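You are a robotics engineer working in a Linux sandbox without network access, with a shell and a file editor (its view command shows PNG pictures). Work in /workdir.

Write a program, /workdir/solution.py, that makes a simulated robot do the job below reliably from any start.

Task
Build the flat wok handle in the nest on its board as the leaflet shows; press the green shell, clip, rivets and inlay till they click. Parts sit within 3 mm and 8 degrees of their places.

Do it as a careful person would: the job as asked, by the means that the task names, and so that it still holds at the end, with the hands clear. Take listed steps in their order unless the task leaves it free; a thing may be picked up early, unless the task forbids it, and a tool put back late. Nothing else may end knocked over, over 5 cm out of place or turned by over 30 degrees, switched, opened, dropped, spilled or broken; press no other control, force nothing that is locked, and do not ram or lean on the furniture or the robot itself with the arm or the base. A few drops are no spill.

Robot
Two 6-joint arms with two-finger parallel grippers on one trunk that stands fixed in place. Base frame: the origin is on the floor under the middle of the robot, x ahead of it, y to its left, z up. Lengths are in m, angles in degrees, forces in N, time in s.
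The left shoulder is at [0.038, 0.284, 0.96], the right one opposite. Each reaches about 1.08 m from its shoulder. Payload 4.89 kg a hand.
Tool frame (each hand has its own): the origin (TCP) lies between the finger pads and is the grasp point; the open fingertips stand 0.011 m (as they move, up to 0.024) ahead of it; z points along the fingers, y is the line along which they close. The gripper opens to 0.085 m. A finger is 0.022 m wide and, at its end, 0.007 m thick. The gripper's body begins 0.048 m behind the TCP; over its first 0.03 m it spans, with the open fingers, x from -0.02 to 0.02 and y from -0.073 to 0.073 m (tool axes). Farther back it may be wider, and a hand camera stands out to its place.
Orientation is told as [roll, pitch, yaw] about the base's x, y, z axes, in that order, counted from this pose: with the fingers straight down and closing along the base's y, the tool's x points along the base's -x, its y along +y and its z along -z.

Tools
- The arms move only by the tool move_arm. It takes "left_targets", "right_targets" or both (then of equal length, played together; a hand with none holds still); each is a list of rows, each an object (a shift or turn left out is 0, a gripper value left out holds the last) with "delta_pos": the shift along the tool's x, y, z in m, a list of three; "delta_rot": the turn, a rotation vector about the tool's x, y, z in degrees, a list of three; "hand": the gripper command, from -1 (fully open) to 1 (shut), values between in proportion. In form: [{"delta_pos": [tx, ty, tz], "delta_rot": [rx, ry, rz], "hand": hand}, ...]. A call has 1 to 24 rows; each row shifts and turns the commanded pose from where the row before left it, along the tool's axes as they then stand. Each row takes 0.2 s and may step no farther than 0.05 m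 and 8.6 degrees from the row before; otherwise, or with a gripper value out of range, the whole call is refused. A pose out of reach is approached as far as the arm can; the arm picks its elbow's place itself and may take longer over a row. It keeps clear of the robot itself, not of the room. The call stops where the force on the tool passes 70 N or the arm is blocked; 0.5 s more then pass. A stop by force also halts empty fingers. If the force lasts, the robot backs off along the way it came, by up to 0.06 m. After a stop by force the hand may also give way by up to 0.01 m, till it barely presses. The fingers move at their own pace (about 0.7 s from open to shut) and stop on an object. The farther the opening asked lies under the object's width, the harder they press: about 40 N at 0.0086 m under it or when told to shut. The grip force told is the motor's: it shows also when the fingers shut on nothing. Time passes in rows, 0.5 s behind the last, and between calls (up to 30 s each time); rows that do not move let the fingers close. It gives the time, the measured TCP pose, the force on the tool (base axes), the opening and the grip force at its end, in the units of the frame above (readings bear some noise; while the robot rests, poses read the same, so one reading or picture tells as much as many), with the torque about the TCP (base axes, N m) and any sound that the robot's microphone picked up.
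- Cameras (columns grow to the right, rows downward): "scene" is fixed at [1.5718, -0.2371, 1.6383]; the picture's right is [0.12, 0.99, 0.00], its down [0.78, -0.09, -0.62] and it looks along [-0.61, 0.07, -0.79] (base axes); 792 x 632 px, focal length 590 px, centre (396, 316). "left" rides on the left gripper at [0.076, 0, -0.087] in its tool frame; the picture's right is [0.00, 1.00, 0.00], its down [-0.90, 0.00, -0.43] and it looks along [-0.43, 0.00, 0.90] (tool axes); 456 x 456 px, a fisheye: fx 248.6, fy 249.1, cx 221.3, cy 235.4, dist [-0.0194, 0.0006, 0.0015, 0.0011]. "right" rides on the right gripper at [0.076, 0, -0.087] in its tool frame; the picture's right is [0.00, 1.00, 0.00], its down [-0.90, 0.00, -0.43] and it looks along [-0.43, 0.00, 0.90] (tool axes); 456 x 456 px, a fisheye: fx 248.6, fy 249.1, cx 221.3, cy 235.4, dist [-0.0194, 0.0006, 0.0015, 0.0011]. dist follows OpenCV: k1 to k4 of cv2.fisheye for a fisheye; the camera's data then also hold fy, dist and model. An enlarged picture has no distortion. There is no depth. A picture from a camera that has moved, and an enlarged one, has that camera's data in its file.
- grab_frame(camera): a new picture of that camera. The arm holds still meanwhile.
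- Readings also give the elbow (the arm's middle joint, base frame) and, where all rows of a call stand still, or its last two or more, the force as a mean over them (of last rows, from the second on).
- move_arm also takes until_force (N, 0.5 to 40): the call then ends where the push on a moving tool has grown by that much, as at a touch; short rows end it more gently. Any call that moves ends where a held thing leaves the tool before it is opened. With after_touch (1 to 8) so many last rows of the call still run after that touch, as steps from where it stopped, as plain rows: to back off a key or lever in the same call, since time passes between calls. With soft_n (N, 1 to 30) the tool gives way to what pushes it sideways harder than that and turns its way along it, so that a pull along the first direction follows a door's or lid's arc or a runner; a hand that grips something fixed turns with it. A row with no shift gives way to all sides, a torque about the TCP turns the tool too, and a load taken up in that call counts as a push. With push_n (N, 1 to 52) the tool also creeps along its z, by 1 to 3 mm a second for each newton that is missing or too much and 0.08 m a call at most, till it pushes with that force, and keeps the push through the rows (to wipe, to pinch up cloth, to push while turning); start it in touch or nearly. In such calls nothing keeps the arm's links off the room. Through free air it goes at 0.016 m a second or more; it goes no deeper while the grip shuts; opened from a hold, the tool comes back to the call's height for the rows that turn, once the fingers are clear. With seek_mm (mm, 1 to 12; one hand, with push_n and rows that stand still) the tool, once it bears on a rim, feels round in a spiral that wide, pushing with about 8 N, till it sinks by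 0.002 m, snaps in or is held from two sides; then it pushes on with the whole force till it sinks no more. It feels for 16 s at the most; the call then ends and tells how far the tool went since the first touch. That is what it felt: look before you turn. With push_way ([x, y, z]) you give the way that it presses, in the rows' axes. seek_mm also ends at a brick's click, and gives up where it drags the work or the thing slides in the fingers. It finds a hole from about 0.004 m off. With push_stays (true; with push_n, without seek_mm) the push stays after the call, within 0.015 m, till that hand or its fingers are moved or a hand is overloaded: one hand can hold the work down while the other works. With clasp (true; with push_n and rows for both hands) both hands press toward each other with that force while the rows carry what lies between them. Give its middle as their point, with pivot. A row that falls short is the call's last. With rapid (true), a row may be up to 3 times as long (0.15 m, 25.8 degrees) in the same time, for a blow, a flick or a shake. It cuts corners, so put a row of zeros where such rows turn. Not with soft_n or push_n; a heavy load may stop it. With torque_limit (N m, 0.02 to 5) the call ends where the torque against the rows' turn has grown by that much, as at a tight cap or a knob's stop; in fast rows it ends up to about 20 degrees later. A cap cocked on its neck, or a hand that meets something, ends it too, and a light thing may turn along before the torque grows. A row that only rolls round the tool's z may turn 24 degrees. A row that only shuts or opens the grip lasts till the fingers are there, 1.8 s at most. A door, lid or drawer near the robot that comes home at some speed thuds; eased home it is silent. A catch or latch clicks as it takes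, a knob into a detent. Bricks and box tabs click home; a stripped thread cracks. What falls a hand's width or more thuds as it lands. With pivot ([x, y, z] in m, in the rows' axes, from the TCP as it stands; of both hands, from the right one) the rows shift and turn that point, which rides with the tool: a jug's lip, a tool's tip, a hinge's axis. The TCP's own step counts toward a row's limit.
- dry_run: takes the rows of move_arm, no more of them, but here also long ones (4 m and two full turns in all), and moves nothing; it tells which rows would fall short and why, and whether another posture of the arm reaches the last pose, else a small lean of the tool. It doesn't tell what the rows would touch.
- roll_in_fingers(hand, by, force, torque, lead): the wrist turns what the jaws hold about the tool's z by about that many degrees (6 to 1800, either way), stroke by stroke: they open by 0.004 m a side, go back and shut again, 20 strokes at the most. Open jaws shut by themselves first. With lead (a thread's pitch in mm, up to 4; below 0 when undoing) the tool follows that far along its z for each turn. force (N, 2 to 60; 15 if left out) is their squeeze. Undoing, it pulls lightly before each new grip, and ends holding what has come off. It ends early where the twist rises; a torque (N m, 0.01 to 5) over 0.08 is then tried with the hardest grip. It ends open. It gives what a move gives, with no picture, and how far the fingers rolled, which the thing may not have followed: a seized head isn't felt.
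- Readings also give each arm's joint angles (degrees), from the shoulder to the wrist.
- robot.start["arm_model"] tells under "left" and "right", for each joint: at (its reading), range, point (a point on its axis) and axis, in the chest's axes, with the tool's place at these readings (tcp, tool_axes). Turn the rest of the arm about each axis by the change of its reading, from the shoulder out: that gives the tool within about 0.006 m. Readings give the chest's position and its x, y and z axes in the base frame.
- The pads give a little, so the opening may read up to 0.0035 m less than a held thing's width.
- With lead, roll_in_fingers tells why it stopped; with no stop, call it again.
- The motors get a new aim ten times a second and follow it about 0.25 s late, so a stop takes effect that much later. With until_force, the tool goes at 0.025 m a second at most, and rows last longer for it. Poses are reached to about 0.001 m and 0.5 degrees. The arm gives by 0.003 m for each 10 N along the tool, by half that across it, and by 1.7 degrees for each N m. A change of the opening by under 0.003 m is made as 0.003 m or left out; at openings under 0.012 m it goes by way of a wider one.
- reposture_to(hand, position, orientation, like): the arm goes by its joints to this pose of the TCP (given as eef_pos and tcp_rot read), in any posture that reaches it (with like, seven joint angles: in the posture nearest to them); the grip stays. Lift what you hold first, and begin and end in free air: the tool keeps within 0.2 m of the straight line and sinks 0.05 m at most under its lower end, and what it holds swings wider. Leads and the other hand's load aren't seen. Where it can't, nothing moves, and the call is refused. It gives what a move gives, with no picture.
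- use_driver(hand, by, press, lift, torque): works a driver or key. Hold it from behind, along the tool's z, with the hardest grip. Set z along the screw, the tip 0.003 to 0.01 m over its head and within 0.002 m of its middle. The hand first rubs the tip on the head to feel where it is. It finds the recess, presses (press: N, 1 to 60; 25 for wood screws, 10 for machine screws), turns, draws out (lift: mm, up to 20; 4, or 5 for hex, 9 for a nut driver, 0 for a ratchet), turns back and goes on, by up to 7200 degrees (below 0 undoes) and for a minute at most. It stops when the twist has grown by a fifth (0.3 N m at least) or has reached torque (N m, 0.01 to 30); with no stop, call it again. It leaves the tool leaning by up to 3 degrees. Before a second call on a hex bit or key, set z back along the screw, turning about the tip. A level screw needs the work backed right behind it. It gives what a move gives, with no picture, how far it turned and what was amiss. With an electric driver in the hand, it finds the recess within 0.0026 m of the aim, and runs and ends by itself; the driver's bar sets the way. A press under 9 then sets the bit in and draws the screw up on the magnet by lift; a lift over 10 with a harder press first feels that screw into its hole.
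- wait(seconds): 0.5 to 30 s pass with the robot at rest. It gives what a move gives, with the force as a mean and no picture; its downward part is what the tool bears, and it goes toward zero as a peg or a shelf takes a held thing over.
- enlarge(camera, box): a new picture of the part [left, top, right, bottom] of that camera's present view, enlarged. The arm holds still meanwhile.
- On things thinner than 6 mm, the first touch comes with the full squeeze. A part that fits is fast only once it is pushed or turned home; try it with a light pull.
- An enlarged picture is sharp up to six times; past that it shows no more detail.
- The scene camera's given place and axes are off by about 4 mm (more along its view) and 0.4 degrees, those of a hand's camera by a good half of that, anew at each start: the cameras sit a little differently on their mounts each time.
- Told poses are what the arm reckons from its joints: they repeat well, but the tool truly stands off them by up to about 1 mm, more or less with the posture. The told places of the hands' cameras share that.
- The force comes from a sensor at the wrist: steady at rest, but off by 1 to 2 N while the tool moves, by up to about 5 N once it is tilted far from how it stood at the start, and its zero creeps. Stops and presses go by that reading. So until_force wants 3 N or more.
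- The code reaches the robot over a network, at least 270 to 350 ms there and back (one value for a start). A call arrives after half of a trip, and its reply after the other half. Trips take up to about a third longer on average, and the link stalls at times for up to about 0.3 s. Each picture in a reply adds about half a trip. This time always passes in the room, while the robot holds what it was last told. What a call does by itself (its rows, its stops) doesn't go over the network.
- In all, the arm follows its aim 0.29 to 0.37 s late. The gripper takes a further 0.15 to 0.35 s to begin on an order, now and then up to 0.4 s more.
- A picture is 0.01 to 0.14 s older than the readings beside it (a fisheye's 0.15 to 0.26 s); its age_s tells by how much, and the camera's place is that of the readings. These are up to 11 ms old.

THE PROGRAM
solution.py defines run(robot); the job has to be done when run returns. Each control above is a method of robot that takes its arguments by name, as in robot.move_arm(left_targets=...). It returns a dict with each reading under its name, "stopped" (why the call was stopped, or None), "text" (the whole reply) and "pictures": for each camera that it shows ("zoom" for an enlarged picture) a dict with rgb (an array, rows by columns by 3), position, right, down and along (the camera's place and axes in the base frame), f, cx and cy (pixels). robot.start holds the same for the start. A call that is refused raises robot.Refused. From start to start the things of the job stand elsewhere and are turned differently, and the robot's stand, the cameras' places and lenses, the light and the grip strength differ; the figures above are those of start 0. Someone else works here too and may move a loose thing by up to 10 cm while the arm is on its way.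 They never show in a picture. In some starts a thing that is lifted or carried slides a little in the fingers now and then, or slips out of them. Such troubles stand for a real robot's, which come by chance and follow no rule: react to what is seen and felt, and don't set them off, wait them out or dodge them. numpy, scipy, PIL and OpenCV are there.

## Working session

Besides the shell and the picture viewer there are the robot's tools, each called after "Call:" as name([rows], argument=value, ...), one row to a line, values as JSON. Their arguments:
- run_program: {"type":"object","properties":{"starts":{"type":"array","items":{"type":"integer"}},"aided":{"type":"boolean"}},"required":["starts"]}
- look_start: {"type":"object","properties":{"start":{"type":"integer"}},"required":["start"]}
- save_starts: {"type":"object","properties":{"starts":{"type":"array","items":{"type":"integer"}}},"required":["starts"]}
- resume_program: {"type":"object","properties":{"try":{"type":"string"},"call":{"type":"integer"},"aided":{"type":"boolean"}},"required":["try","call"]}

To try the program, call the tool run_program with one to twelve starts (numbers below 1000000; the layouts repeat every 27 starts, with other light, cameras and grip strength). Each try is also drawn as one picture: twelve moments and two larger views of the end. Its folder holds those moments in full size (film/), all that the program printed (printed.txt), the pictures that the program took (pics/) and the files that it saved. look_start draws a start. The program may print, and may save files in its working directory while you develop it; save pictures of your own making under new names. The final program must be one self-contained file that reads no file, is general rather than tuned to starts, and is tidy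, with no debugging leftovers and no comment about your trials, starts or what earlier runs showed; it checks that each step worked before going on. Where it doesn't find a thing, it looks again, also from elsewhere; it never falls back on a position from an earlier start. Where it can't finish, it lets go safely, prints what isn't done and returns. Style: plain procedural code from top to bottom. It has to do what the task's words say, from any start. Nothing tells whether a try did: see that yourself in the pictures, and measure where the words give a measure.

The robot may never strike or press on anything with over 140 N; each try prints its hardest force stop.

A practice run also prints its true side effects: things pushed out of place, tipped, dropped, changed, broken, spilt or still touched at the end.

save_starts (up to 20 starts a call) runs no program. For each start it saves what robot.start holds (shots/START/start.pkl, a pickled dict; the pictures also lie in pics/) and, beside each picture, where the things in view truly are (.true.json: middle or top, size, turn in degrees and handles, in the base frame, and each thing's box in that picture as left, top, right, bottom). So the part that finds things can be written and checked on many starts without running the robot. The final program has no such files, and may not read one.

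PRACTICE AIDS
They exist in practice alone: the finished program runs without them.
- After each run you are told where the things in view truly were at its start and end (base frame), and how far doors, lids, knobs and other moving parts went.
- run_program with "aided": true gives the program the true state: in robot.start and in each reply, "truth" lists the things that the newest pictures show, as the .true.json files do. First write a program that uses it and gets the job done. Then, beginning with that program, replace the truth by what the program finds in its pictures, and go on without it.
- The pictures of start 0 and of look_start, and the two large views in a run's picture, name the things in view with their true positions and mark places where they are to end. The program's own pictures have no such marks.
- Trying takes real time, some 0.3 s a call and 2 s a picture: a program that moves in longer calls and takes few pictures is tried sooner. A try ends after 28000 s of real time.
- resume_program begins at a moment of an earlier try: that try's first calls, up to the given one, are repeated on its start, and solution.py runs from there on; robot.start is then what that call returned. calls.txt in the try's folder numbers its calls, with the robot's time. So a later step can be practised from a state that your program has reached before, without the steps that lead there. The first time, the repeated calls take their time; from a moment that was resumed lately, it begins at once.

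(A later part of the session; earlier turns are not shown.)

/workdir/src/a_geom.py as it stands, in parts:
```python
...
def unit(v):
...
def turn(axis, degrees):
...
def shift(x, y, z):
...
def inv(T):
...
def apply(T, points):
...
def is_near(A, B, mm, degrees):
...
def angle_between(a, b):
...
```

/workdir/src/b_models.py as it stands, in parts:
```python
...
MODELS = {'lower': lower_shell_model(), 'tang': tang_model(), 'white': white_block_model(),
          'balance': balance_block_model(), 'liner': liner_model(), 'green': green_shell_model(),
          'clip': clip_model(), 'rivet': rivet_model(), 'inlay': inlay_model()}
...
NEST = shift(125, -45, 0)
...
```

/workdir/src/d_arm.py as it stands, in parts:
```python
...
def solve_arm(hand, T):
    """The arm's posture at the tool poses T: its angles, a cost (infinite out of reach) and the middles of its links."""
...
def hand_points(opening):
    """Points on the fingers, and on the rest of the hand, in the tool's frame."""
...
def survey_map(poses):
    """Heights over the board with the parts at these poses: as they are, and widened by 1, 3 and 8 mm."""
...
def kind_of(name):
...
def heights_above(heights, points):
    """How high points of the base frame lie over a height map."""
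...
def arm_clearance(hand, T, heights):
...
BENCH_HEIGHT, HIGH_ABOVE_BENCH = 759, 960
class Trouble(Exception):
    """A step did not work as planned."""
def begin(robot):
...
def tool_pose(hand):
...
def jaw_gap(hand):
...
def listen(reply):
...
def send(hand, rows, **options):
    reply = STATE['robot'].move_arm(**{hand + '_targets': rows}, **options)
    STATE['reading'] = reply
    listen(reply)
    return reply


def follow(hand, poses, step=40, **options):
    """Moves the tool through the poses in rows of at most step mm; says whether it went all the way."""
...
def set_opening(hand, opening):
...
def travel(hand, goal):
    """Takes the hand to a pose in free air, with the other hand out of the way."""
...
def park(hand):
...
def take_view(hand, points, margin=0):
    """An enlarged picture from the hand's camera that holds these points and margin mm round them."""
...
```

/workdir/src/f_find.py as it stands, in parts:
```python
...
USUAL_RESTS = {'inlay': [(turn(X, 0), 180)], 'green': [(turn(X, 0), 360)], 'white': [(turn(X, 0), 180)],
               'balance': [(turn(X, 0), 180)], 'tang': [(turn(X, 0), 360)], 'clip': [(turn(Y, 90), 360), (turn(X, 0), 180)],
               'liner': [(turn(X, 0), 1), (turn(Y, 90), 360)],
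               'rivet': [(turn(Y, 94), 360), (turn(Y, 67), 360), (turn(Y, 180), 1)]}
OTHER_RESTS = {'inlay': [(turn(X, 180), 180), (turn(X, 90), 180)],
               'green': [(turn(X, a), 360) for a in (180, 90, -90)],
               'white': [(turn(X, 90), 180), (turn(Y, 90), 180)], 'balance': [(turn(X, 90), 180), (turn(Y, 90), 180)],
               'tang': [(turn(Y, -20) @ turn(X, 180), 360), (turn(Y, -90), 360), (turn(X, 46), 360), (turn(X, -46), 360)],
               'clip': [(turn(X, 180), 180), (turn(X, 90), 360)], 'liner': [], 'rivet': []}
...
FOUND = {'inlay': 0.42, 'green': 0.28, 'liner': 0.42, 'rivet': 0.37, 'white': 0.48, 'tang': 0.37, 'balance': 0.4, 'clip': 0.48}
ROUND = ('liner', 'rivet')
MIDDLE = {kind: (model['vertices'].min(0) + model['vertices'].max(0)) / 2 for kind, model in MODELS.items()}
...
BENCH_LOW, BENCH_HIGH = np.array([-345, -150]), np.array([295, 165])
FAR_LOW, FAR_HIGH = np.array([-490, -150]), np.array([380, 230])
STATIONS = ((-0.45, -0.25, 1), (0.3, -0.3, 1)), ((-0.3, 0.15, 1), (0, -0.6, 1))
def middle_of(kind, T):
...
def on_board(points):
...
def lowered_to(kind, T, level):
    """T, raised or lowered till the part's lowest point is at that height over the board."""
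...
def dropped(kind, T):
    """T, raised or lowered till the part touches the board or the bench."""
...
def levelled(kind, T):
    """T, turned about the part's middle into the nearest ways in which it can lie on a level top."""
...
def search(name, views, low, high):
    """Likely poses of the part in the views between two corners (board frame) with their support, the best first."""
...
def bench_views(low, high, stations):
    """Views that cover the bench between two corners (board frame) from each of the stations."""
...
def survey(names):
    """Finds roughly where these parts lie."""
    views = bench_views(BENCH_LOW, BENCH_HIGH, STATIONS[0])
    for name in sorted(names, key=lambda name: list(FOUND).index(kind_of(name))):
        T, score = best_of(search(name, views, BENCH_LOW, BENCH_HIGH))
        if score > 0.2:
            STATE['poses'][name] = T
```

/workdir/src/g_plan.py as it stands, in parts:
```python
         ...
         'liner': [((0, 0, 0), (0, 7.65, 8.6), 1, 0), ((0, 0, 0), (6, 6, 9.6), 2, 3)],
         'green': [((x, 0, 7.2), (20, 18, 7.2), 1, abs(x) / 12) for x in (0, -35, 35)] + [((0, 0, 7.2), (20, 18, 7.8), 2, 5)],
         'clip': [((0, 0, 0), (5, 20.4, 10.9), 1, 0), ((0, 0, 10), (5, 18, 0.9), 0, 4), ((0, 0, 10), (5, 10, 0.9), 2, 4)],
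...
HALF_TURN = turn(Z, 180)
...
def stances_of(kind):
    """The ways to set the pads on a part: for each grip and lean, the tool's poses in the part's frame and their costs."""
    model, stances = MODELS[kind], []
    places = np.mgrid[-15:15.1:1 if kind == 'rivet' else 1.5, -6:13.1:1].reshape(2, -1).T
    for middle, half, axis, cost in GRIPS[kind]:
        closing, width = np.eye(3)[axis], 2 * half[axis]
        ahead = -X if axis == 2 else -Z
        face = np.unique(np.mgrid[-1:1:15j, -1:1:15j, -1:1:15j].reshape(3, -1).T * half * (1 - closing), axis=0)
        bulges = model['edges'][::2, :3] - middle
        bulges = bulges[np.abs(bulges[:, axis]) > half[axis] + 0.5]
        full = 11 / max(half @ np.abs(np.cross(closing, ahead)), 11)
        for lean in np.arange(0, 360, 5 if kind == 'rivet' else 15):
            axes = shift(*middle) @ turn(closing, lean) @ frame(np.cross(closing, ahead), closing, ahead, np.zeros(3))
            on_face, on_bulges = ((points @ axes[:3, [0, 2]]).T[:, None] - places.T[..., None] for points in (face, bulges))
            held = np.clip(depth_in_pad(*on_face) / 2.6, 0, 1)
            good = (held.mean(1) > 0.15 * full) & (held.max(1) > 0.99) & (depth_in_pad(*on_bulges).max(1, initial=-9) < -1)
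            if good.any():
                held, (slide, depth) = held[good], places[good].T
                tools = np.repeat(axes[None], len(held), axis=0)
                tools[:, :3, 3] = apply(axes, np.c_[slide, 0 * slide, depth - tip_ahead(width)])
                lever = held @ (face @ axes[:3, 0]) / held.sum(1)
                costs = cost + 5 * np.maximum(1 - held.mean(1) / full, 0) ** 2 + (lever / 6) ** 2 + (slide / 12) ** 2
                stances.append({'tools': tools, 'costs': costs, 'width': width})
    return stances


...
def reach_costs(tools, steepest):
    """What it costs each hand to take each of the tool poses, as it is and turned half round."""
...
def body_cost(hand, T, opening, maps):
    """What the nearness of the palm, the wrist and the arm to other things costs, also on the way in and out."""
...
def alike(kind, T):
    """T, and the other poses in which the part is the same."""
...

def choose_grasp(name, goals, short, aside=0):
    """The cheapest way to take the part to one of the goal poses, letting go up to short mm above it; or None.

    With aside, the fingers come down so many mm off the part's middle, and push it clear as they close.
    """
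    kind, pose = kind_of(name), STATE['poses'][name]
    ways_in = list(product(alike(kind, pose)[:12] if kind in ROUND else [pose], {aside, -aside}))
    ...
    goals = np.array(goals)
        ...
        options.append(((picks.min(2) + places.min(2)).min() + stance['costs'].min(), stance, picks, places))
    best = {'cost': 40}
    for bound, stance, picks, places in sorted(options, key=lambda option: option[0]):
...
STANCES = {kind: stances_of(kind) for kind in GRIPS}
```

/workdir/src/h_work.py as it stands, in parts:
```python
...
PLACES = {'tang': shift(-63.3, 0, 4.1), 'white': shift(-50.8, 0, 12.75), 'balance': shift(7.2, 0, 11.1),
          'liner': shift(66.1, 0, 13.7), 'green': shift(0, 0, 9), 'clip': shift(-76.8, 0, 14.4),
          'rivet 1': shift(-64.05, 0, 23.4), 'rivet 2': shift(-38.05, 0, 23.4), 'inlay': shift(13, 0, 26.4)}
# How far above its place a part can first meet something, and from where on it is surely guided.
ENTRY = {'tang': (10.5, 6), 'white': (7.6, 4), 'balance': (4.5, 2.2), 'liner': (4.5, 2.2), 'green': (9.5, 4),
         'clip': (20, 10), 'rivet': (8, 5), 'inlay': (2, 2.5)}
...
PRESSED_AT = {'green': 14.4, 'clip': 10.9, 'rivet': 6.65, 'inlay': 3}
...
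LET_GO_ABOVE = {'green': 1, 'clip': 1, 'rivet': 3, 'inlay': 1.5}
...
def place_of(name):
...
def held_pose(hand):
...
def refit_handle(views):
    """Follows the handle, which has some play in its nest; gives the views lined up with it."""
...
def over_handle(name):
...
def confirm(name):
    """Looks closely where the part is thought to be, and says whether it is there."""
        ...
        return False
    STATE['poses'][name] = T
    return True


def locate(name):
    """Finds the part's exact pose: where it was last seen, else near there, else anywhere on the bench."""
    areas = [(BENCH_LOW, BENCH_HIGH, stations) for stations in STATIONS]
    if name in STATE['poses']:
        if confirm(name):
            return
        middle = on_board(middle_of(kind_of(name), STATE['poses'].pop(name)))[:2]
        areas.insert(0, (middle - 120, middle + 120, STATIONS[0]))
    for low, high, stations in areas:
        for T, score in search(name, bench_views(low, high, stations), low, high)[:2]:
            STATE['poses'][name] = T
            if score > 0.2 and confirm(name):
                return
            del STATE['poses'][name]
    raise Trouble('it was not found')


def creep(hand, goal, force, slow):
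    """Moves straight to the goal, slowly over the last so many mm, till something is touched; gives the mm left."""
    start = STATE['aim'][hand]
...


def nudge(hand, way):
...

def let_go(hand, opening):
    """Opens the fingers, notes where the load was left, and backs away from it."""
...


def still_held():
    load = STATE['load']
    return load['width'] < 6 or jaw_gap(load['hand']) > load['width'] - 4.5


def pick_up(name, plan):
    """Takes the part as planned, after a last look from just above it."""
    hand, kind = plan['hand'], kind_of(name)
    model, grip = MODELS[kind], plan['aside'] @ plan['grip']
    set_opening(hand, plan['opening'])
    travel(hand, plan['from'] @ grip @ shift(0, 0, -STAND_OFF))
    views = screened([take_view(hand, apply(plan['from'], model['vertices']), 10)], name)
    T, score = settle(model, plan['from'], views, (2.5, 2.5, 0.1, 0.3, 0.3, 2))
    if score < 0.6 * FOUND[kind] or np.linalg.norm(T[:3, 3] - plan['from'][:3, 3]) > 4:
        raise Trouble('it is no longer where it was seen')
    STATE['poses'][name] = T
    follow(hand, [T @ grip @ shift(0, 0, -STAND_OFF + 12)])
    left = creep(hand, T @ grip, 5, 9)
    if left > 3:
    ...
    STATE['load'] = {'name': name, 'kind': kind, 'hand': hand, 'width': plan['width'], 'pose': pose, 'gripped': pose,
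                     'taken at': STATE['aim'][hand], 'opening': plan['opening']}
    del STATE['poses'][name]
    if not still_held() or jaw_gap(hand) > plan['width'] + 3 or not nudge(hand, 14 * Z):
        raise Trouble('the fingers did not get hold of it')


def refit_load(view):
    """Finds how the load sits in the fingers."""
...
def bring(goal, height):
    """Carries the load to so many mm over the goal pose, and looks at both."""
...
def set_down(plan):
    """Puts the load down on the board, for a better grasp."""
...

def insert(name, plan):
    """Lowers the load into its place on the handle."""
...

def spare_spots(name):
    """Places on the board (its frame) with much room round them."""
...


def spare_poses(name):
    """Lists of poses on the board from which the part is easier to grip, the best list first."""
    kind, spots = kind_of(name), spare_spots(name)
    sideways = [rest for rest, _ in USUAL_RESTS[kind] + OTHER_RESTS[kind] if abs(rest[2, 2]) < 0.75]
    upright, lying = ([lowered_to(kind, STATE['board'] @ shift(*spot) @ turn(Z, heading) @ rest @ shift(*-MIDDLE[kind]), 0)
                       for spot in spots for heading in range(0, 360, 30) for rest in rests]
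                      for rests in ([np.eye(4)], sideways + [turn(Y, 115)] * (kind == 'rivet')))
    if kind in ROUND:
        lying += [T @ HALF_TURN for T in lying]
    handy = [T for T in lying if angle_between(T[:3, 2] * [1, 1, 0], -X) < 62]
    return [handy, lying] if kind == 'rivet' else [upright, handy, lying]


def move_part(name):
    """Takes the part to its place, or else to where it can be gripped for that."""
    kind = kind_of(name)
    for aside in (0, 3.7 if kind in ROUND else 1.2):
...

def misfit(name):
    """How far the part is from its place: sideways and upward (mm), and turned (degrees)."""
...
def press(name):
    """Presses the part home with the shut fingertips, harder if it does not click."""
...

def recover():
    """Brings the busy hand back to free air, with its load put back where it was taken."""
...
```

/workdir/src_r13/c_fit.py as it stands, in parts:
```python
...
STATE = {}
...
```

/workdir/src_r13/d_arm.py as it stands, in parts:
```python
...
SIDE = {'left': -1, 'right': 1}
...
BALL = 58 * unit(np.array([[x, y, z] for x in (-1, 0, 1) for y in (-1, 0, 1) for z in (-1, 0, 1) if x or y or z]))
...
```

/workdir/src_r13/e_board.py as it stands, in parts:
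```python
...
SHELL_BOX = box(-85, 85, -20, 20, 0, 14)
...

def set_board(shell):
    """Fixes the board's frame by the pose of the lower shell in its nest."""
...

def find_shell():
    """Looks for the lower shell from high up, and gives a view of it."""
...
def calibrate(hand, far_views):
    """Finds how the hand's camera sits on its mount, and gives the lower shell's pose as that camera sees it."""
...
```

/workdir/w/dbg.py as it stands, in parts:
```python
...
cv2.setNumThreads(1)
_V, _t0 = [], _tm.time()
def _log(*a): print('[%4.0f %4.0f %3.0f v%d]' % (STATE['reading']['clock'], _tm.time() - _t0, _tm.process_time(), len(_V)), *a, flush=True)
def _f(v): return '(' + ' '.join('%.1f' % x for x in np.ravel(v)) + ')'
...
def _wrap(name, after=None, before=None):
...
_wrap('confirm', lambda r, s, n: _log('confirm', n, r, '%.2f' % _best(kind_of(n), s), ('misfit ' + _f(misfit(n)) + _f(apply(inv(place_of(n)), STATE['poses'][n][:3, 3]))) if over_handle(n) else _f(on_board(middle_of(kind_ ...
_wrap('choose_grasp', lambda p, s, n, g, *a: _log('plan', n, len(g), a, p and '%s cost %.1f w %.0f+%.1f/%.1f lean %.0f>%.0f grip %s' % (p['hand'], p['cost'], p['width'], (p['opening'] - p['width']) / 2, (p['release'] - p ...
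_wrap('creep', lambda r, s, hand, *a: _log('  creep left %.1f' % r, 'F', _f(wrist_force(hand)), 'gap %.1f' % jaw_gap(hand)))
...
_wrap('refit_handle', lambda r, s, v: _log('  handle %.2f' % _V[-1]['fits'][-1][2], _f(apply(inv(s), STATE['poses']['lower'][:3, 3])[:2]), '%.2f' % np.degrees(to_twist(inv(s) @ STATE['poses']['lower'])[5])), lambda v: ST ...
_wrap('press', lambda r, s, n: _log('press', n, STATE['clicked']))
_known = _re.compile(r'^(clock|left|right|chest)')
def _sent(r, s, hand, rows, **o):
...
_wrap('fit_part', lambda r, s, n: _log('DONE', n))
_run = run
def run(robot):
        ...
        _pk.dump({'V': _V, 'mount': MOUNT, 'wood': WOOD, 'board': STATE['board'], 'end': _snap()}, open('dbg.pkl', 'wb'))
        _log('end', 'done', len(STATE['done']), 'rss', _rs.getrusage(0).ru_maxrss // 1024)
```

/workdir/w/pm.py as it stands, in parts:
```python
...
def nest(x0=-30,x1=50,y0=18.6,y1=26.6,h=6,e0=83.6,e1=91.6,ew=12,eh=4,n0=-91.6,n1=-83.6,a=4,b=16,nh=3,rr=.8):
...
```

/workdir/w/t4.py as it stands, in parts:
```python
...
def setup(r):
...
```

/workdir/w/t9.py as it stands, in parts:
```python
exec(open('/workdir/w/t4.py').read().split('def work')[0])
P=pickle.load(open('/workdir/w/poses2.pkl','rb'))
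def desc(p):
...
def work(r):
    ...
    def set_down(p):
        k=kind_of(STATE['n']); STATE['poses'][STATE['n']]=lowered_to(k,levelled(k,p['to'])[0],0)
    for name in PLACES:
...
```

```bash
cd /workdir && for r in runs/01[23]*; do echo $r; grep -E "confirm rivet|plan rivet.*cost|^rivet" $r/printed.txt | sed -E 's/^\[ *([0-9]+) +[0-9]+ +[0-9]+ (v[0-9]+)\]/\1/; s/confirm rivet/c/; s/plan rivet/p/; s/ cost / /; s/ grip.*//; s/\(([0-9]), [0-9.]+\)//; s/True //; s/misfit (\([^)]*\)).*/M\1/' | cut -c1-60 | head -14 | tr '\n' '|'; echo; done
```

```text
runs/012_start27

runs/013_start28

runs/013_start29
466 c 1 0.71 (-261.3 60.4 -3.7) tilt 67|466 p 1 24  right 11.1 w 12+3.2/7.0 lean 54>15|rivet 1: the fingers did not get hold of it|518 c 1 0.68 (-263.0 64.8 -3.7) tilt 67|518 p 1 24  right 9.4 w 12+7.0/7.0 lean 52>15|559 c 1 0.53 M(0.3 1.7 1.3)|576 c 1 0.52 M(0.6 0.6 2.1)|583 c 2 0.62 (180.3 15.6 6.4) tilt 94|583 p 2 24  right 8.2 w 12+7.0/4.5 lean 19>75|rivet 2: the fingers did not get hold of it|605 c 2 0.63 (185.9 20.7 6.5) tilt 94|605 p 2 48  right 0.0 w 12+7.0/7.0 lean 4>4|rivet 2: the fingers did not get hold of it|626 c 2 0.57 (193.7 24.3 6.5) tilt 94|
runs/013_start31
452 c 1 0.59 (-125.3 59.1 6.4) tilt 94|452 p 1 24  right 8.4 w 12+7.0/7.0 lean 9>85|rivet 1: it slipped out of the fingers|500 c 1 False 0.08 M(1.0 2.8 0.4)|530 c 1 0.61 (81.5 137.3 -3.7) tilt 67|530 p 1 24  right 10.4 w 12+3.2/4.5 lean 14>65|567 c 1 0.54 M(0.3 1.2 1.0)|585 c 1 0.70 M(0.2 -0.3 1.8)|rivet 2: it was not found|645 c 2 0.72 (-308.3 -42.6 -3.7) tilt 67|645 p 2 24  right 3.1 w 12+7.0/7.0 lean 12>55|684 c 2 0.50 M(0.5 0.7 1.9)|703 c 2 0.54 M(0.8 0.1 2.7)|
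runs/013_start32

runs/013_start33
425 c 1 0.68 (-194.4 90.5 6.4) tilt 94|425 p 1 48  right 0.1 w 12+7.0/7.0 lean 6>6|460 c 1 0.62 (-13.7 -3.5 6.4) tilt 94|460 p 1 24  right 8.0 w 12+7.0/7.0 lean 9>85|499 c 1 0.50 M(0.5 1.5 1.6)|518 c 1 0.52 M(0.4 0.0 1.9)|525 c 2 0.64 (80.1 101.1 6.4) tilt 94|525 p 2 48  left 1.4 w 12+7.0/7.0 lean 4>4|567 c 2 0.61 (-12.2 -3.6 6.3) tilt 94|567 p 2 24  right 8.6 w 12+7.0/3.2 lean 14>80|rivet 2: the fingers did not get hold of it|597 c 2 0.63 (-11.4 6.1 6.3) tilt 94|597 p 2 24  right 7.9 w 12+7.0/3.2 lean 14>80|636 c 2 0.46 M(0.6 1.3 1.3)|
runs/013_start34
450 c 1 0.57 (-152.2 -27.8 6.5) tilt 94|450 p 1 24  right 8.8 w 12+7.0/7.0 lean 14>80|rivet 1: the fingers did not get hold of it|476 c 1 0.57 (-151.9 -29.2 6.4) tilt 94|476 p 1 24  right 9.8 w 12+4.5/7.0 lean 14>80|rivet 1: it is not seen in the fingers|522 c 1 False 0.12 M(1.7 12.3 0.5)|557 c 1 0.48 (219.9 130.7 -3.6) tilt 67|rivet 1: there is no way to|572 c 1 0.49 (220.0 130.9 -3.7) tilt 67|rivet 1: there is no way to|590 c 1 0.49 (219.6 130.5 -3.6) tilt 67|rivet 1: there is no way to|605 c 1 0.49 (219.9 130.3 -3.7) tilt 67|
runs/013_start35
465 c 1 0.64 (-268.8 -69.4 -3.6) tilt 67|465 p 1 24  right 6.0 w 12+7.0/7.0 lean 53>15|513 c 1 0.50 M(0.2 1.1 0.8)|530 c 1 0.52 M(0.7 0.5 1.8)|537 c 2 0.67 (-86.3 -3.9 6.5) tilt 94|537 p 2 24  right 8.1 w 12+7.0/4.5 lean 19>75|574 c 2 0.49 M(0.4 2.1 1.4)|592 c 2 0.51 M(0.6 0.2 2.6)|
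runs/013_start37
454 c 1 0.68 (-184.0 89.0 6.5) tilt 94|454 p 1 48  right 0.2 w 12+7.0/7.0 lean 16>5|488 c 1 0.64 (-3.4 3.7 5.4) tilt 67|488 p 1 24  right 3.3 w 12+7.0/7.0 lean 17>50|521 c 1 0.40 M(3.3 3.2 2.7)|521 p 1 24  right 0.2 w 12+7.0/7.0 lean 3>0|562 c 1 0.51 M(0.6 2.1 0.9)|579 c 1 0.48 M(1.0 0.9 2.0)|585 c 2 False 0.22 (-5.7 -47.4 7.4) tilt 180|600 c 2 0.64 (-10.9 -46.7 6.5) tilt 94|600 p 2 24  right 9.4 w 12+4.5/7.0 lean 14>80|rivet 2: the fingers did not get hold of it|624 c 2 0.66 (-16.8 -49.6 6.5) tilt 94|624 p 2 24  right 10.0 w 12+4.5/7.0 lean 19>75|
```

```bash
cd /workdir && python - <<'E'
s=open('src/h_work.py').read()
a,b=s.index('def spare_poses'),s.index('def move_part')
s=s[:a]+'''def spare_poses(name):
    """Lists of poses on the board from which the part is easier to grip, the best list first.

    A rivet gives the fingers a deep hold for setting it upright only where it lies on its rim and its tip.
    """
    kind, spots = kind_of(name), spare_spots(name)
    sideways = [rest for rest, _ in USUAL_RESTS[kind] + OTHER_RESTS[kind] if abs(rest[2, 2]) < 0.75]
    best, others = ([turn(Y, 68)], [turn(Y, 94), turn(Y, 115)]) if kind == 'rivet' else ([np.eye(4)], sideways)
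    best, others = ([lowered_to(kind, STATE['board'] @ shift(*spot) @ turn(Z, heading) @ rest @ shift(*-MIDDLE[kind]), 0) @ spin
                     for spot in spots for heading in range(0, 360, 30) for rest in rests
                     for spin in (np.eye(4), HALF_TURN)[:1 + (kind in ROUND)]] for rests in (best, others))
    handy = [[T for T in poses if T[2, 2] > 0.9 or angle_between(T[:3, 2] * [1, 1, 0], -X) < 62] for poses in (best, others)]
    return [handy[0], best, handy[1], others] if kind == 'rivet' else [best, handy[1], others]


'''+s[b:]
open('src/h_work.py','w').write(s)
E
python w/t9.py 2>&1 | sed -E 's/^([0-9]+) ta.*\|cl[^|]*/\1 /' | cut -c1-200
cat > w/t11.py <<'E'
exec(open('/workdir/w/t9.py').read().split('\ndef work')[0])
r=[r for r in RUNS if r[9:]=='9'][0]
setup(r); STATE['poses']=dict(P[r]); STATE['busy']='right'
G=STATE['poses']['green']; print(on_board(G[:3,3]),G[:3,3],yaw(inv(STATE['board'])@G))
m=survey_map(STATE['poses'])
for st in STANCES['green']:
  u=st['tools'][np.argmin(st['costs'])]
  for h in SIDE:
    for f in (0,180):
      T=G@u@turn(Z,f); c=reach_costs((G@u)[None],70)[list(SIDE).index(h),f//180,0]
      if np.isfinite(c): print(h,f,u[:3,3],'lean %.0f'%angle_between(T[:3,2],-Z),'%.1f'%c,body_cost(h,T,50,m),solve_arm(h,shift(0,0,45)@T)['cost'],heights_above(m['wide'],apply(T,hand_points(50)[1])).min().round(),arm_clearance(h,T,m['wide']).round())
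E
python w/t11.py
```

```text
27 |ri r9 w12+2/7 14>12 r1 w12+7/7 4>22 r1 w12+7/7 4>22 r1 w12+7/7 4>22!!LOOP(13s)|ri r3 w12+7/7 1>27 r1 w12+7/7 4>22 r1 w12+7/7 4>22 r1 w12+7/7 4>22!!LOOP(8s)|in r2 w24+7/7 0>0. 25
9 |ri r1 w12+7/7 19>7 r1 w12+7/7 19>7 r1 w12+7/7 19>7 r1 w12+7/7 19>7!!LOOP(10s)|ri r1 w12+7/7 19>7 r1 w12+7/7 4>22 r1 w12+7/7 4>22 r1 w12+7/7 4>22!!LOOP(9s)|in r2 w24+7/7 0>0. 31
38 |ri r20 w12+2/7 33>80.|ri r2 w12+4/7 19>7 r1 w12+7/7 4>22 r1 w12+7/7 4>22 r1 w12+7/7 4>22!!LOOP(10s)|in r2 w24+7/7 0>0. 15
28 |ri r1 w12+7/7 19>7 r1 w12+7/7 4>22 r1 w12+7/7 4>22 r1 w12+7/7 4>22!!LOOP(10s)|ri r1 w12+7/7 4>22 r1 w12+7/7 4>22 r1 w12+7/7 4>22 r1 w12+7/7 4>22!!LOOP(9s)|in r2 w24+7/7 0>0. 21
43 |ri r2 w12+7/7 19>7 r1 w12+7/7 19>7 r1 w12+7/7 19>7 r1 w12+7/7 19>7!!LOOP(9s)|ri r1 w12+7/7 4>22 r1 w12+7/7 4>22 r1 w12+7/7 4>22 r1 w12+7/7 4>22!!LOOP(9s)|in r2 w24+7/7 0>0. 21
47 |ri r1 w12+7/7 1>27 r1 w12+7/7 4>22 r1 w12+7/7 4>22 r1 w12+7/7 4>22!!LOOP(9s)|ri r5 w12+7/7 57>10 r1 w12+7/7 4>22 r1 w12+7/7 4>22 r1 w12+7/7 4>22!!LOOP(13s)|in r2 w24+7/7 0>0. 25
52 |ri r1 w12+7/7 4>22 r1 w12+7/7 4>22 r1 w12+7/7 4>22 r1 w12+7/7 4>22!!LOOP(9s)|ri r1 w12+7/7 1>27 r1 w12+7/7 4>22 r1 w12+7/7 4>22 r1 w12+7/7 4>22!!LOOP(12s)|in r2 w24+7/7 0>0. 23
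31 |ri r1 w12+7/7 4>22 r1 w12+7/7 4>22 r1 w12+7/7 4>22 r1 w12+7/7 4>22!!LOOP(11s)|ri r4 w12+7/7 7>60.|in r2 w24+7/7 0>0. 16
32 |ri r1 w12+7/7 19>7 r1 w12+7/7 4>22 r1 w12+7/7 4>22 r1 w12+7/7 4>22!!LOOP(10s)|ri r2 w12+7/7 6>32 r1 w12+7/7 4>22 r1 w12+7/7 4>22 r1 w12+7/7 4>22!!LOOP(10s)|in r2 w24+7/7 0>0. 24
33 |ri l2 w12+7/7 4>22 l1 w12+7/7 4>22 l1 w12+7/7 4>22 l1 w12+7/7 4>22!!LOOP(9s)|ri l1 w12+7/7 4>22 l1 w12+7/7 4>22 l1 w12+7/7 4>22 l1 w12+7/7 4>22!!LOOP(9s)|in r3 w24+7/7 0>0. 21
34 |ri r1 w12+7/7 19>7 r1 w12+7/7 19>7 r1 w12+7/7 19>7 r1 w12+7/7 19>7!!LOOP(8s)|ri r1 w12+7/7 14>12 r1 w12+7/7 4>22 r1 w12+7/7 4>22 r1 w12+7/7 4>22!!LOOP(9s)|in r2 w24+7/7 0>0. 20
29 |ri r1 w12+7/7 4>22 r1 w12+7/7 4>22 r1 w12+7/7 4>22 r1 w12+7/7 4>22!!LOOP(10s)|ri l16 w15+4/7 23>45 l1 w12+7/7 4>22 l1 w12+7/7 4>22 l1 w12+7/7 4>22!!LOOP(90s)|in r3 w24+7/7 0>0. 102
35 |ri r16 w12+2/7 62>5.|ri r1 w12+7/7 4>22 r1 w12+7/7 4>22 r1 w12+7/7 4>22 r1 w12+7/7 4>22!!LOOP(9s)|in r2 w24+7/7 0>0. 15
40 |ri r1 w12+7/7 4>22 r1 w12+7/7 4>22 r1 w12+7/7 4>22 r1 w12+7/7 4>22!!LOOP(10s)|ri r7 w15+7/7 16>4 r1 w12+7/7 4>22 r1 w12+7/7 4>22 r1 w12+7/7 4>22!!LOOP(15s)|in r2 w24+7/7 0>0. 27
42 |ri r4 w12+7/7 7>60.|ri r1 w12+7/7 4>22 r1 w12+7/7 4>22 r1 w12+7/7 4>22 r1 w12+7/7 4>22!!LOOP(9s)|in r2 w24+7/7 0>0. 13
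45 |ri r2 w12+7/7 19>7 r1 w12+7/7 4>22 r1 w12+7/7 4>22 r1 w12+7/7 4>22!!LOOP(8s)|ri r2 w12+4/7 4>22 r1 w12+7/7 4>22 r1 w12+7/7 4>22 r1 w12+7/7 4>22!!LOOP(9s)|in r2 w24+7/7 0>0. 20
37 |ri !!NONE(80s)|ri r4 w12+7/7 7>60.|in r2 w24+7/7 0>0. 84
49 |ri r3 w12+4/7 2>3 r1 w12+7/7 4>22 r1 w12+7/7 4>22 r1 w12+7/7 4>22!!LOOP(11s)|ri r1 w12+7/7 4>22 r1 w12+7/7 4>22 r1 w12+7/7 4>22 r1 w12+7/7 4>22!!LOOP(9s)|in r2 w24+7/7 0>0. 23
51 |ri r1 w12+7/7 4>22 r1 w12+7/7 4>22 r1 w12+7/7 4>22 r1 w12+7/7 4>22!!LOOP(9s)|ri r1 w12+7/7 4>22 r1 w12+7/7 4>22 r1 w12+7/7 4>22 r1 w12+7/7 4>22!!LOOP(9s)|in r2 w24+7/7 0>0. 21
[132.    33.37   0.11] [ 969.4  -128.64  759.11] -15.896697253875145
left 180 [-42.42   0.    13.21] lean 60 3.6 inf 0.3959645862499922 -6.0 -117.0
left 180 [-41.67   0.    13.87] lean 45 2.4 inf 0.6377611957081794 0.0 -43.0
```

```bash
cd /workdir && python - <<'E'
s=open('w/t9.py').read()
s=s.replace("lowered_to(k,levelled(k,p['to'])[0],0)","lowered_to(k,min(levelled(k,p['to']),key=lambda T:np.abs(T-p['to'])[:3,:3].sum()),0)")
open('w/t9.py','w').write(s)
E
cat >> w/t11.py <<'E'
      if np.isfinite(c):
        L=solve_arm(h,T); print(L['angles']); print(np.c_[on_board(L['links']),heights_above(m['wide'],L['links'][:,None]+BALL).min(1)].round())
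E
python w/t11.py; python w/t9.py 2>&1 | sed -E 's/^([0-9]+) ta.*\|cl[^|]*/\1 /; s/w12\+7.7 //g; s/\|in.*\.//' | cut -c1-200
```

```text
[132.    33.37   0.11] [ 969.4  -128.64  759.11] -15.896697253875145
left 180 [-42.42   0.    13.21] lean 60 3.6 inf 0.3959645862499922 -6.0 -117.0
[ -13.68  -49.59  -39.49 -151.42]
[[-110.  102.  134.   74.]
 [-138.   85.   96.   28.]
 [-166.   68.   58.   -2.]
 [-200.  125.   58.  -60.]
 [-205.  200.   41. -102.]
 [-235.  182.   58.  -68.]
 [-280.  154.   84.   -1.]
 [-326.  126.  109.   60.]
 [-386.   90.  143.   94.]]
left 180 [-41.67   0.    13.87] lean 45 2.4 inf 0.6377611957081794 0.0 -43.0
[ -15.58  -35.1   -30.16 -144.26]
[[ -73.   91.  185.  127.]
 [-108.   71.  156.   72.]
 [-144.   51.  128.   60.]
 [-177.  109.  128.   43.]
 [-177.  185.  115.  -28.]
 [-209.  167.  128.    2.]
 [-258.  139.  147.   62.]
 [-306.  112.  166.  117.]
 [-371.   75.  192.  143.]]
27 |ri r9 w12+2/7 14>12 r4 7>60.(7s)|ri r3 1>27 r4 7>60. 12
9 |ri r1 19>7 r4 7>60.(3s)|ri r1 19>7 r4 7>60.(3s) 13
38 |ri r20 w12+2/7 33>80.|ri r2 w12+4/7 19>7 r4 7>60.(4s) 7
28 |ri r1 19>7 r4 7>60.(3s)|ri r1 4>22 r4 7>60.(3s) 10
43 |ri r2 19>7 r4 7>60.(4s)|ri r1 19>7 r4 7>60.(4s) 11
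47 |ri r1 1>27 r4 7>60.(4s)|ri r5 57>10 r1 4>22 r4 7>60.(10s) 16
52 |ri r1 4>22 r4 7>60.(4s)|ri r1 1>27 r4 7>60.(5s) 11
31 |ri r1 4>22 r4 7>60.(5s)|ri r4 7>60. 10
32 |ri r1 19>7 r4 7>60.(4s)|ri r2 6>32 r4 7>60.(3s) 11
33 |ri l2 4>22 r5 7>60.(5s)|ri r2 6>32 r4 7>60.(4s) 12
34 |ri r1 19>7 r4 7>60.(4s)|ri r1 14>12 r4 7>60.(4s) 11
35 |ri r16 w12+2/7 62>5.(3s)|ri r1 4>22 r4 7>60.(4s) 10
29 |ri r1 4>22 r4 7>60.(4s)|ri l16 w15+4/7 23>45 l1 4>22 r5 7>60.(79s) 87
40 |ri r1 4>22 r4 7>60.(4s)|ri r7 w15+7/7 16>4 r1 4>22 r4 7>60.(13s) 19
42 |ri r4 7>60.|ri r1 4>22 r4 7>60.(4s) 8
45 |ri r2 19>7 r4 7>60.(4s)|ri r2 w12+4/7 4>22 r4 7>60.(4s) 11
49 |ri r3 w12+4/7 2>3 r4 7>60.(6s)|ri r1 4>22 r4 7>60.(4s) 14
37 |ri !!NONE(85s)|ri r4 7>60. 91
51 |ri r1 4>22 r4 7>60.(4s)|ri r1 4>22 r4 7>60.(5s) 14
```

```bash
cd /workdir && grep -E "SLID|left the tool|no longer|confirm .* False|slip|thud" runs/01[23]*/printed.txt | sed -E 's/runs\/0//; s/\/printed.txt//; s/\[ *([0-9]+) +[0-9]+ +[0-9]+ (v[0-9]+)\]/ \1/' | cut -c1-150; ls runs/013_start29; grep -il "slip\|moved" runs/013*/*.txt runs/013*/*.json 2>/dev/null | head -3
```

```text
13_start28: 200   load (5.5 6.2) moved (1.4 0.1 -1.1) (0.1 3.3 0.2) SLID
13_start28: 203   load (6.5 7.3) moved (-1.0 -0.1 2.3) (-0.0 -5.0 -0.1) SLID
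13_start29: 424   load (6.7 7.8) moved (-0.1 0.0 -0.4) (0.1 -2.6 -0.0) SLID
13_start31: 216   load (5.5 6.4) moved (-0.4 0.0 -3.7) (-0.0 -7.4 0.4) SLID
13_start31: 218   load (5.1 6.1) moved (0.8 -0.1 2.9) (-0.2 7.8 0.3) SLID
13_start31: 490     > {'until_force': 7} stopped in row 8 (right hand): the held thing left the tool; [] F (0.1 0.2 1.1)
13_start31:rivet 1: it slipped out of the fingers
13_start31: 500 confirm rivet 1 False 0.08 misfit (1.0 2.8 0.4)(0.9 0.4 2.8)
13_start32: 324     > {} None ['heard: thud'] F (0.2 0.1 0.0)
13_start32: 352     > {} None ['heard: thud'] F (0.3 -0.1 0.5)
13_start32: 384     > {} None ['heard: thud'] F (-0.4 0.1 0.4)
13_start32: 414     > {} None ['heard: thud'] F (-0.2 0.2 -0.2)
13_start33: 354   load (6.4 7.2) moved (0.6 -0.0 1.3) (-0.2 -0.3 0.1) SLID
13_start34: 372   load (8.1 8.8) moved (-2.5 -0.0 2.1) (-0.1 -1.7 0.1) SLID
13_start34: 510     > {} stopped in row 2 (right hand): the held thing left the tool; ['hardest press of base, trunk or arm so far: 68 N'] F (1.4 -0.1
13_start34: 522 confirm rivet 1 False 0.12 misfit (1.7 12.3 0.5)(1.1 -1.3 12.3)
13_start35: 166   load (7.5 8.3) moved (1.2 -0.0 -1.4) (0.0 0.2 -0.0) SLID
13_start37: 164 confirm white False 0.00 (-122.8 40.6 5.9) tilt 0
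13_start37: 506   load (4.5 5.2) moved (-1.0 0.1 1.3) (0.0 5.8 0.0) SLID
13_start37: 585 confirm rivet 2 False 0.22 (-5.7 -47.4 7.4) tilt 180
13_start37: 685     > {} stopped in row 10 (right hand): the held thing left the tool [] F (-4.3 -2.0 -2.3)
13_start37: 694 confirm rivet 2 False 0.10 misfit (46.3 29.0 61.1)(-45.0 -7.9 28.6)
calls.txt
dbg.pkl
film
film.png
pics
printed.txt
solution.py
runs/013_start28/printed.txt
runs/013_start29/printed.txt
runs/013_start31/printed.txt
```

```bash
cd /workdir && python - <<'E'
def sub(f,a,b,n=1):
    s=open('src/'+f).read(); assert s.count(a)>=1,(f,a); open('src/'+f,'w').write(s.replace(a,b) if n==0 else s.replace(a,b,n))
def rep(f,start,end,new):
    s=open('src/'+f).read(); a=s.index(start); b=s.index(end,a) if end else len(s); open('src/'+f,'w').write(s[:a]+new+s[b:])
sub('g_plan.py',"np.arange(0, 360, 5 if kind == 'rivet' else 15)","np.arange(0, 360, {'rivet': 5, 'clip': 7.5, 'green': 7.5}.get(kind, 15))")
sub('g_plan.py',"""abs(x) / 12) for x in (0, -35, 35)] + [((0, 0, 7.2), (20, 18, 7.8), 2, 5)],""","""abs(x) / 12) for x in (0, -35, 35, -60)]
         + [((0, 0, 7.2), (20, 18, 7.8), 2, 5)],""")
sub('d_arm.py',"""    STATE['reading'] = reply
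    listen(reply)
""","""    STATE['reading'] = reply
    listen(reply)
    if STATE['load'] is not None and 'left the tool' in (reply['stopped'] or ''):
        STATE['load']['lost'] = True
""")
f='h_work.py'
rep(f,'def locate','def creep','''def locate(name):
    """Finds the part's exact pose: where it was last seen, else near there, else anywhere on the bench."""
    areas = [(BENCH_LOW, BENCH_HIGH, stations) for stations in STATIONS]
    areas += [(FAR_LOW, np.array([-60, FAR_HIGH[1]]), STATIONS[0]), (np.array([-80, FAR_LOW[1]]), FAR_HIGH, STATIONS[1])]
    if name in STATE['poses']:
        if confirm(name):
            return
        middle = on_board(middle_of(kind_of(name), STATE['poses'].pop(name)))[:2]
        areas.insert(0, (middle - 120, middle + 120, STATIONS[0]))
    for low, high, stations in areas:
        for T, score in search(name, bench_views(low, high, stations), low, high)[:2]:
            STATE['poses'][name] = T
            if score > 0.2 and confirm(name):
                return
            del STATE['poses'][name]
    raise Trouble('it was not found')


''')
rep(f,'def let_go','def pick_up','''def still_held():
    load = STATE['load']
    return not load['lost'] and (load['width'] < 6 or jaw_gap(load['hand']) > load['width'] - 4.5)


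def let_go(hand, opening):
    """Opens the fingers, notes where the load was left, and backs away from it."""
    load = STATE['load']
    if load is not None:
        STATE['poses'][load['name']] = held_pose(hand)
        if not still_held() and not over_handle(load['name']):
            STATE['poses'][load['name']] = dropped(load['kind'], levelled(load['kind'], held_pose(hand))[0])
        STATE['load'] = None
    set_opening(hand, opening)
    nudge(hand, 35 * unit(Z - STATE['aim'][hand][:3, 2]))


''')
sub(f,"(2.5, 2.5, 0.1, 0.3, 0.3, 2))","(2.2, 2.2, 0.8, 0.3, 0.3, 2))")
sub(f,"""    STATE['poses'][name] = T
    follow(hand, [T @ grip""","""    STATE['poses'][name] = T
    STATE['tried'].append(T @ grip)
    follow(hand, [T @ grip""")
sub(f,"'opening': plan['opening']}\n    del","'opening': plan['opening'], 'lost': False}\n    del")
sub(f,"""        raise Trouble('the fingers did not get hold of it')
""","""        raise Trouble('the fingers did not get hold of it')
    STATE['tried'].pop()
""")
rep(f,'def insert','def spare_spots','''def look_past_load(hand):
    """Sees where the handle is from beside it, for a load that hides it from above."""
    shell, above = STATE['poses']['lower'], shift(0, 0, 75) @ place_of(STATE['load']['name']) @ inv(STATE['load']['pose'])
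    tools = np.array([above @ shift(back, side, 0) for back in (-25, 0) for side in (60, -60)])
    costs = solve_arm(hand, tools)['cost'] + [0, 0.1, 1, 1.1]
    if np.isfinite(costs.min()):
        travel(hand, tools[np.argmin(costs)])
        refit_handle([take_view(hand, apply(shell, SHELL_BOX), 5)])


def line_up(place):
    """Brings the load to a pose in the handle's frame, by what the camera shows of both."""
    load = STATE['load']
    hand = load['hand']
    wanted = STATE['poses']['lower'] @ place @ inv(load['pose'])
    follow(hand, [shift(0, 0, max(STATE['aim'][hand][2, 3] - wanted[2, 3], 0)) @ wanted, wanted])
    for _ in range(3):
        view = take_view(hand, apply(held_pose(hand), MODELS[load['kind']]['vertices']), 22)
        refit_load(view)
        if load['kind'] != 'green':
            refit_handle([view])
        goal = STATE['poses']['lower'] @ place
        if is_near(held_pose(hand), goal, 2.5, 0.8):
            error = (goal - held_pose(hand))[:3, 3] * [1, 1, 0]
            if np.abs(error).max() > 0.55:
                nudge(hand, np.round(error))
            return
        follow(hand, [goal @ inv(load['pose'])])


def feel_for_seat(hand):
    """Lets the load, which bears on a rim, feel round for its way in."""
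    send(hand, [{}] * 2, push_n=9, seek_mm=3, push_way=(-STATE['aim'][hand][2, :3]).tolist())
    STATE['aim'][hand] = tool_pose(hand)


def insert(name, plan):
    """Lowers the load into its place on the handle."""
    hand, kind = plan['hand'], kind_of(name)
    entry, guided = ENTRY[kind]
    place = inv(STATE['poses']['lower']) @ plan['to']
    if kind == 'green':
        look_past_load(hand)
        travel(hand, shift(0, 0, entry + 25) @ STATE['poses']['lower'] @ place @ inv(STATE['load']['pose']))
    else:
        refit_handle([bring(plan['to'], entry + 25)])
    for dx, dy in ((0, 0), (0, 1), (0, -1), (1.2, 0), (-1.2, 0)):
        line_up(shift(dx, dy, entry + 4) @ place)
        height = held_pose(hand)[2, 3] - plan['to'][2, 3]
        left = creep(hand, shift(0, 0, -height - 1) @ STATE['aim'][hand], 7, height + 1) - 1
        if guided <= left < entry + 3 and still_held():
            feel_for_seat(hand)
            left = held_pose(hand)[2, 3] - plan['to'][2, 3]
        if not still_held():
            raise Trouble('it slipped out of the fingers')
        if left < guided:
            return let_go(hand, plan['release'])
        nudge(hand, max(entry + 4 - left, 2) * Z)
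    raise Trouble('it does not go into its place')


''')
rep(f,'def move_part','def misfit','''def move_part(name, choosy):
    """Takes the part to its place, or else to where it can be gripped for that; if choosy, also to grip it better."""
    kind = kind_of(name)
    for aside in (0, 3.7 if kind in ROUND else 1.2):
        direct = choose_grasp(name, alike(kind, place_of(name)), LET_GO_ABOVE.get(kind, 0.3), aside)
        worth = 40 if direct is None else (direct['cost'] - 8) * choosy
        for goals in spare_poses(name)[:None if direct is None else 1] if worth > 0 else []:
            detour = choose_grasp(name, goals, 1, aside, worth)
            if detour is not None:
                pick_up(name, detour)
                return set_down(detour)
        if direct is not None:
            pick_up(name, direct)
            return insert(name, direct)
    raise Trouble('there is no way to grip it')


''')
sub('g_plan.py',"def choose_grasp(name, goals, short, aside=0):","def choose_grasp(name, goals, short, aside, worth=40):")
sub('g_plan.py',"best = {'cost': 40}","best = {'cost': worth}")
rep(f,'def recover',None,'''def put_back(load):
    """Lowers the load till it rests: where it was taken, else on a free spot of the board, else where it is."""
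    hand, taken = load['hand'], load['taken at']
    part = taken @ load['pose']
    middle = middle_of(load['kind'], part)
    spots = [lowered_to(load['kind'], shift(*apply(STATE['board'], spot) - middle) @ part, 0) for spot in spare_spots(load['name'])]
    for rest in [part] + spots:
        try:
            travel(hand, shift(0, 0, 20) @ rest @ inv(load['pose']))
        except Trouble:
            if not still_held():
                return
            continue
        creep(hand, shift(0, 0, -2) @ rest @ inv(load['pose']), 4, 12)
        return
    creep(hand, shift(0, 0, BENCH_HEIGHT - held_pose(hand)[2, 3] - 20) @ STATE['aim'][hand], 4, 0)


def recover():
    """Brings the busy hand back to free air, with its load put down."""
    hand, load = STATE['busy'], STATE['load']
    if hand is None:
        return
    if load is not None and still_held() and not is_near(STATE['aim'][hand], load['taken at'], 3, 3):
        put_back(load)
    let_go(hand, STATE['opening'][hand] if load is None else load['opening'])


def fit_part(name):
    """Does one step of the leaflet, and sees that it is done."""
    kind, presses, troubles = kind_of(name), 0, 0
    STATE.update(clicked=False, tried=[])
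    for attempt in range(10):
        try:
            if troubles == 2:
                troubles = 0
                survey([other for other in PLACES if other not in STATE['done'] + [name]])
            locate(name)
            sideways, upward, turned = misfit(name)
            if STATE['clicked'] and sideways < 4 and upward < 4 and turned < 12:
                return
            STATE['clicked'] = False
            if kind not in PRESSED_AT and sideways < 2.2 and upward < 1.5 and turned < 5:
                return
            if kind in PRESSED_AT and sideways < 2.2 and upward < 7 and turned < 8 and presses < 2:
                presses += 1
                press(name)
            else:
                presses = 0
                move_part(name, attempt % 3 == 0)
        except Trouble as trouble:
            print('The %s: %s.' % (TITLES[name], trouble))
            troubles += 1
            recover()
    raise Trouble('the %s could not be fitted' % TITLES[name])


def note_done(name):
    """From the green shell on, the handle is known by that shell, which hides the lower one."""
    STATE['done'].append(name)
    if name == 'green':
        STATE['poses']['lower'] = on_level(STATE['poses']['green'])
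        STATE['poses']['green'] = place_of('green')


def run(robot):
    begin(robot)
    try:
        park('left')
        far_view = find_shell()
        calibrate('left', [])
        set_board(calibrate('right', [far_view]))
        survey(PLACES)
        for name in PLACES:
            fit_part(name)
            note_done(name)
    except Trouble as trouble:
        print('Stopped: %s. Not done: %s.' % (trouble, ', '.join(TITLES[name] for name in PLACES if name not in STATE['done'])))
        recover()
    if STATE['busy'] is not None:
        try:
            park(STATE['busy'])
        except Trouble:
            nudge(STATE['busy'], 100 * Z)
''')
sub(f,"# How far above its place a part can first","""TITLES = {'tang': 'bracket tang', 'white': 'white heat block', 'balance': 'balance block', 'liner': 'brass hole liner',
          'green': 'green upper shell', 'clip': 'steel neck clip', 'rivet 1': 'first rivet', 'rivet 2': 'second rivet',
          'inlay': 'red grip inlay'}
# How far above its place a part can first""")
rep('e_board.py','def set_board','def find_shell','''def on_level(T):
    """The pose on the board's top with the place and heading of T."""
    return shift(*T[:2, 3], BENCH_HEIGHT) @ turn(Z, np.degrees(np.arctan2(T[1, 0], T[0, 0])))


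def set_board(shell):
    """Fixes the board's frame by the pose of the lower shell in its nest."""
    STATE['poses']['lower'] = on_level(shell)
    STATE['board'] = STATE['poses']['lower'] @ inv(NEST)


''')
sub('f_find.py',"""    views = bench_views(BENCH_LOW, BENCH_HIGH, STATIONS[0])
    for name in sorted(names, key=lambda name: list(FOUND).index(kind_of(name))):
""","""    views = bench_views(BENCH_LOW, BENCH_HIGH, STATIONS[0])
    for name in names:
        STATE['poses'].pop(name, None)
    for name in sorted(names, key=lambda name: list(FOUND).index(kind_of(name))):
""")
s=open('w/t9.py').read().replace("move_part(name)","move_part(name,i==0)"); open('w/t9.py','w').write(s)
s=open('w/dbg.py').read()
s=s.replace("*a, flush=True)","*a, file=_out, flush=True)").replace("_V, _t0 = [], _tm.time()","_V, _t0, _out = [], _tm.time(), open('log.txt', 'w')\n_print = print\ndef print(*a, **k):\n    _print(*a, **k)\n    if not k: _print('[%4.0f 0 0 v0] !!' % STATE['reading']['clock'], *a, file=_out)")
s=s.replace("r'^(clock|left|right|chest)'","r'^(clock|left|right|chest|hardest press)'")
s=s.replace("_wrap('press',","_wrap('feel_for_seat', lambda r, s, h: _log('  seek moved', _f(apply(inv(STATE['poses']['lower']), STATE['aim'][h][:3, 3]) - s), STATE['reading']['text'].split('\\n')[0][:0]), lambda h: apply(inv(STATE['poses']['lower']), STATE['aim'][h][:3, 3]))\n_wrap('press',")
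s=s.replace("_run = run","""_line_up, _spoilt = line_up, set()
def line_up(place):
    _line_up(place)
    n = STATE['load']['name']
    if INJECT and n in INJECT and n not in _spoilt:
        _spoilt.add(n); _log('INJECT', n); nudge(STATE['load']['hand'], STATE['board'][:3, :3] @ INJECT[n])
INJECT = {}
_run = run""")
s=s.replace("        _log('end', 'done'","        _print('done', len(STATE['done']))\n        _log('end', 'done'")
open('w/dbg.py','w').write(s)
E
python w/t9.py 2>&1 | sed -E 's/w[0-9]+\+7.7 //g; s/\|in.*\.//; s/ 0>0//g' | cut -c1-200
```

```text
27 ta r0.|wh r1.|ba r2.|li r1.|gr r2 7>8.|cl r10 56>23.|ri r9 w12+2/7 14>12 r4 7>60.(7s)|ri r3 1>27 r4 7>60. 13
9 ta r0.|wh r4 w48+7/4 37>0.|ba r6 w27+4/7 3>0.|li r2 15>15.|gr l12 30>30.|cl r2 r12 60>30 r2.(4s)|ri r1 19>7 r4 7>60.(4s)|ri r1 19>7 r4 7>60.(3s) 15
28 ta r0.|wh r2 14>0.|ba r3.|li r3 30>30.|gr r4 22>23.|cl r12 30>60 r2.|ri r1 19>7 r4 7>60.(4s)|ri r1 4>22 r4 7>60.(3s) 11
38 ta r1 18>15.|wh r4.|ba r2 2>0.|li r1.|gr r2 15>15.|cl r13 60>30.|ri r1 4>22 r4 7>60.(4s)|ri r2 w12+4/7 19>7 r4 7>60.(4s) 11
43 ta l2.|wh r2.|ba r2.|li r2 15>15.|gr l5 22>23.|cl r12 67>23.|ri r2 19>7 r4 7>60.(5s)|ri r1 19>7 r4 7>60.(4s) 11
47 ta r0.|wh r1.|ba r2.|li r1.|gr r1.|cl r4 16>8 r13 60>30.|ri r1 1>27 r4 7>60.(4s)|ri r5 57>10 r1 4>22 r4 7>60.(8s) 16
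52 ta r0.|wh r1.|ba r2.|li r8 15>75.|gr r1.|cl r11 67>23.|ri r1 4>22 r4 7>60.(4s)|ri r1 1>27 r4 7>60.(4s) 11
31 ta r0.|wh r1.|ba r8 20>30.|li r1.|gr r1.|cl r11 30>60 r2.|ri r1 4>22 r4 7>60.(4s)|ri r4 7>60. 9
32 ta r1.|wh r3 w48+7/4 29>0.|ba r3 23>0.|li r2 15>15.|gr r6 38>38 r1.|cl r11 30>60 r2.|ri r1 19>7 r4 7>60.(4s)|ri r2 6>32 r4 7>60. 13
33 ta r0.|wh r4 w48+7/4 34>0.|ba r2.|li r1.|gr r2 8>8.|cl r1 r13 60>30.|ri l2 4>22 r5 7>60.(5s)|ri r2 6>32 r4 7>60.(5s) 14
34 ta r0.|wh r2.|ba r6 25>0.|li r1.|gr r5 30>30.|cl l14 30>60 r3 8>8.|ri r1 19>7 r4 7>60.(3s)|ri r1 14>12 r4 7>60.(4s) 11
35 ta r0.|wh r1.|ba r2.|li r1.|gr r1.|cl r1 r13 60>30.|ri r5 w12+4/7 2>3 r4 7>60.(6s)|ri r1 4>22 r4 7>60.(4s) 14
29 ta r0.|wh r1.|ba r5 25>0.|li r1.|gr r2 7>8.|cl r11 30>60 r2.|ri r1 4>22 r4 7>60.(4s)|ri l16 w15+4/7 23>45 l1 4>22 r5 7>60.(84s) 92
40 ta r0.|wh r1.|ba r2.|li r2 15>15.|gr r3 15>15.|cl r9 62>15.|ri r1 4>22 r4 7>60.(4s)|ri r7 16>4 r1 4>22 r4 7>60.(13s) 20
42 ta r0.|wh r1.|ba r3 14>0.|li r1.|gr r2.|cl r11 30>60 r2.|ri r4 7>60.|ri r1 4>22 r4 7>60.(4s) 9
45 ta r0.|wh r1.|ba r2 1>0.|li r1.|gr r2 8>8.|cl r3 r14 60>30.|ri r2 19>7 r4 7>60.(3s)|ri r2 w12+4/7 4>22 r4 7>60.(4s) 12
49 ta r0.|wh r1.|ba r2.|li r1.|gr r2 15>15.|cl r3 16>15 r13 60>30.|ri r3 w12+4/7 2>3 r4 7>60.(7s)|ri r1 4>22 r4 7>60.(4s) 15
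37 ta r0.|wh r1.|ba r2.|li r1.|gr r2 8>8.|cl r2 r13 60>30.|ri !!NONE(86s)|ri r4 7>60. 92
51 ta r0.|wh r3 w48+7/4.|ba r2 3>0.|li r1.|gr r1.|cl r3 r13 60>30.|ri r1 4>22 r4 7>60.(5s)|ri r1 4>22 r4 7>60.(4s) 14
```

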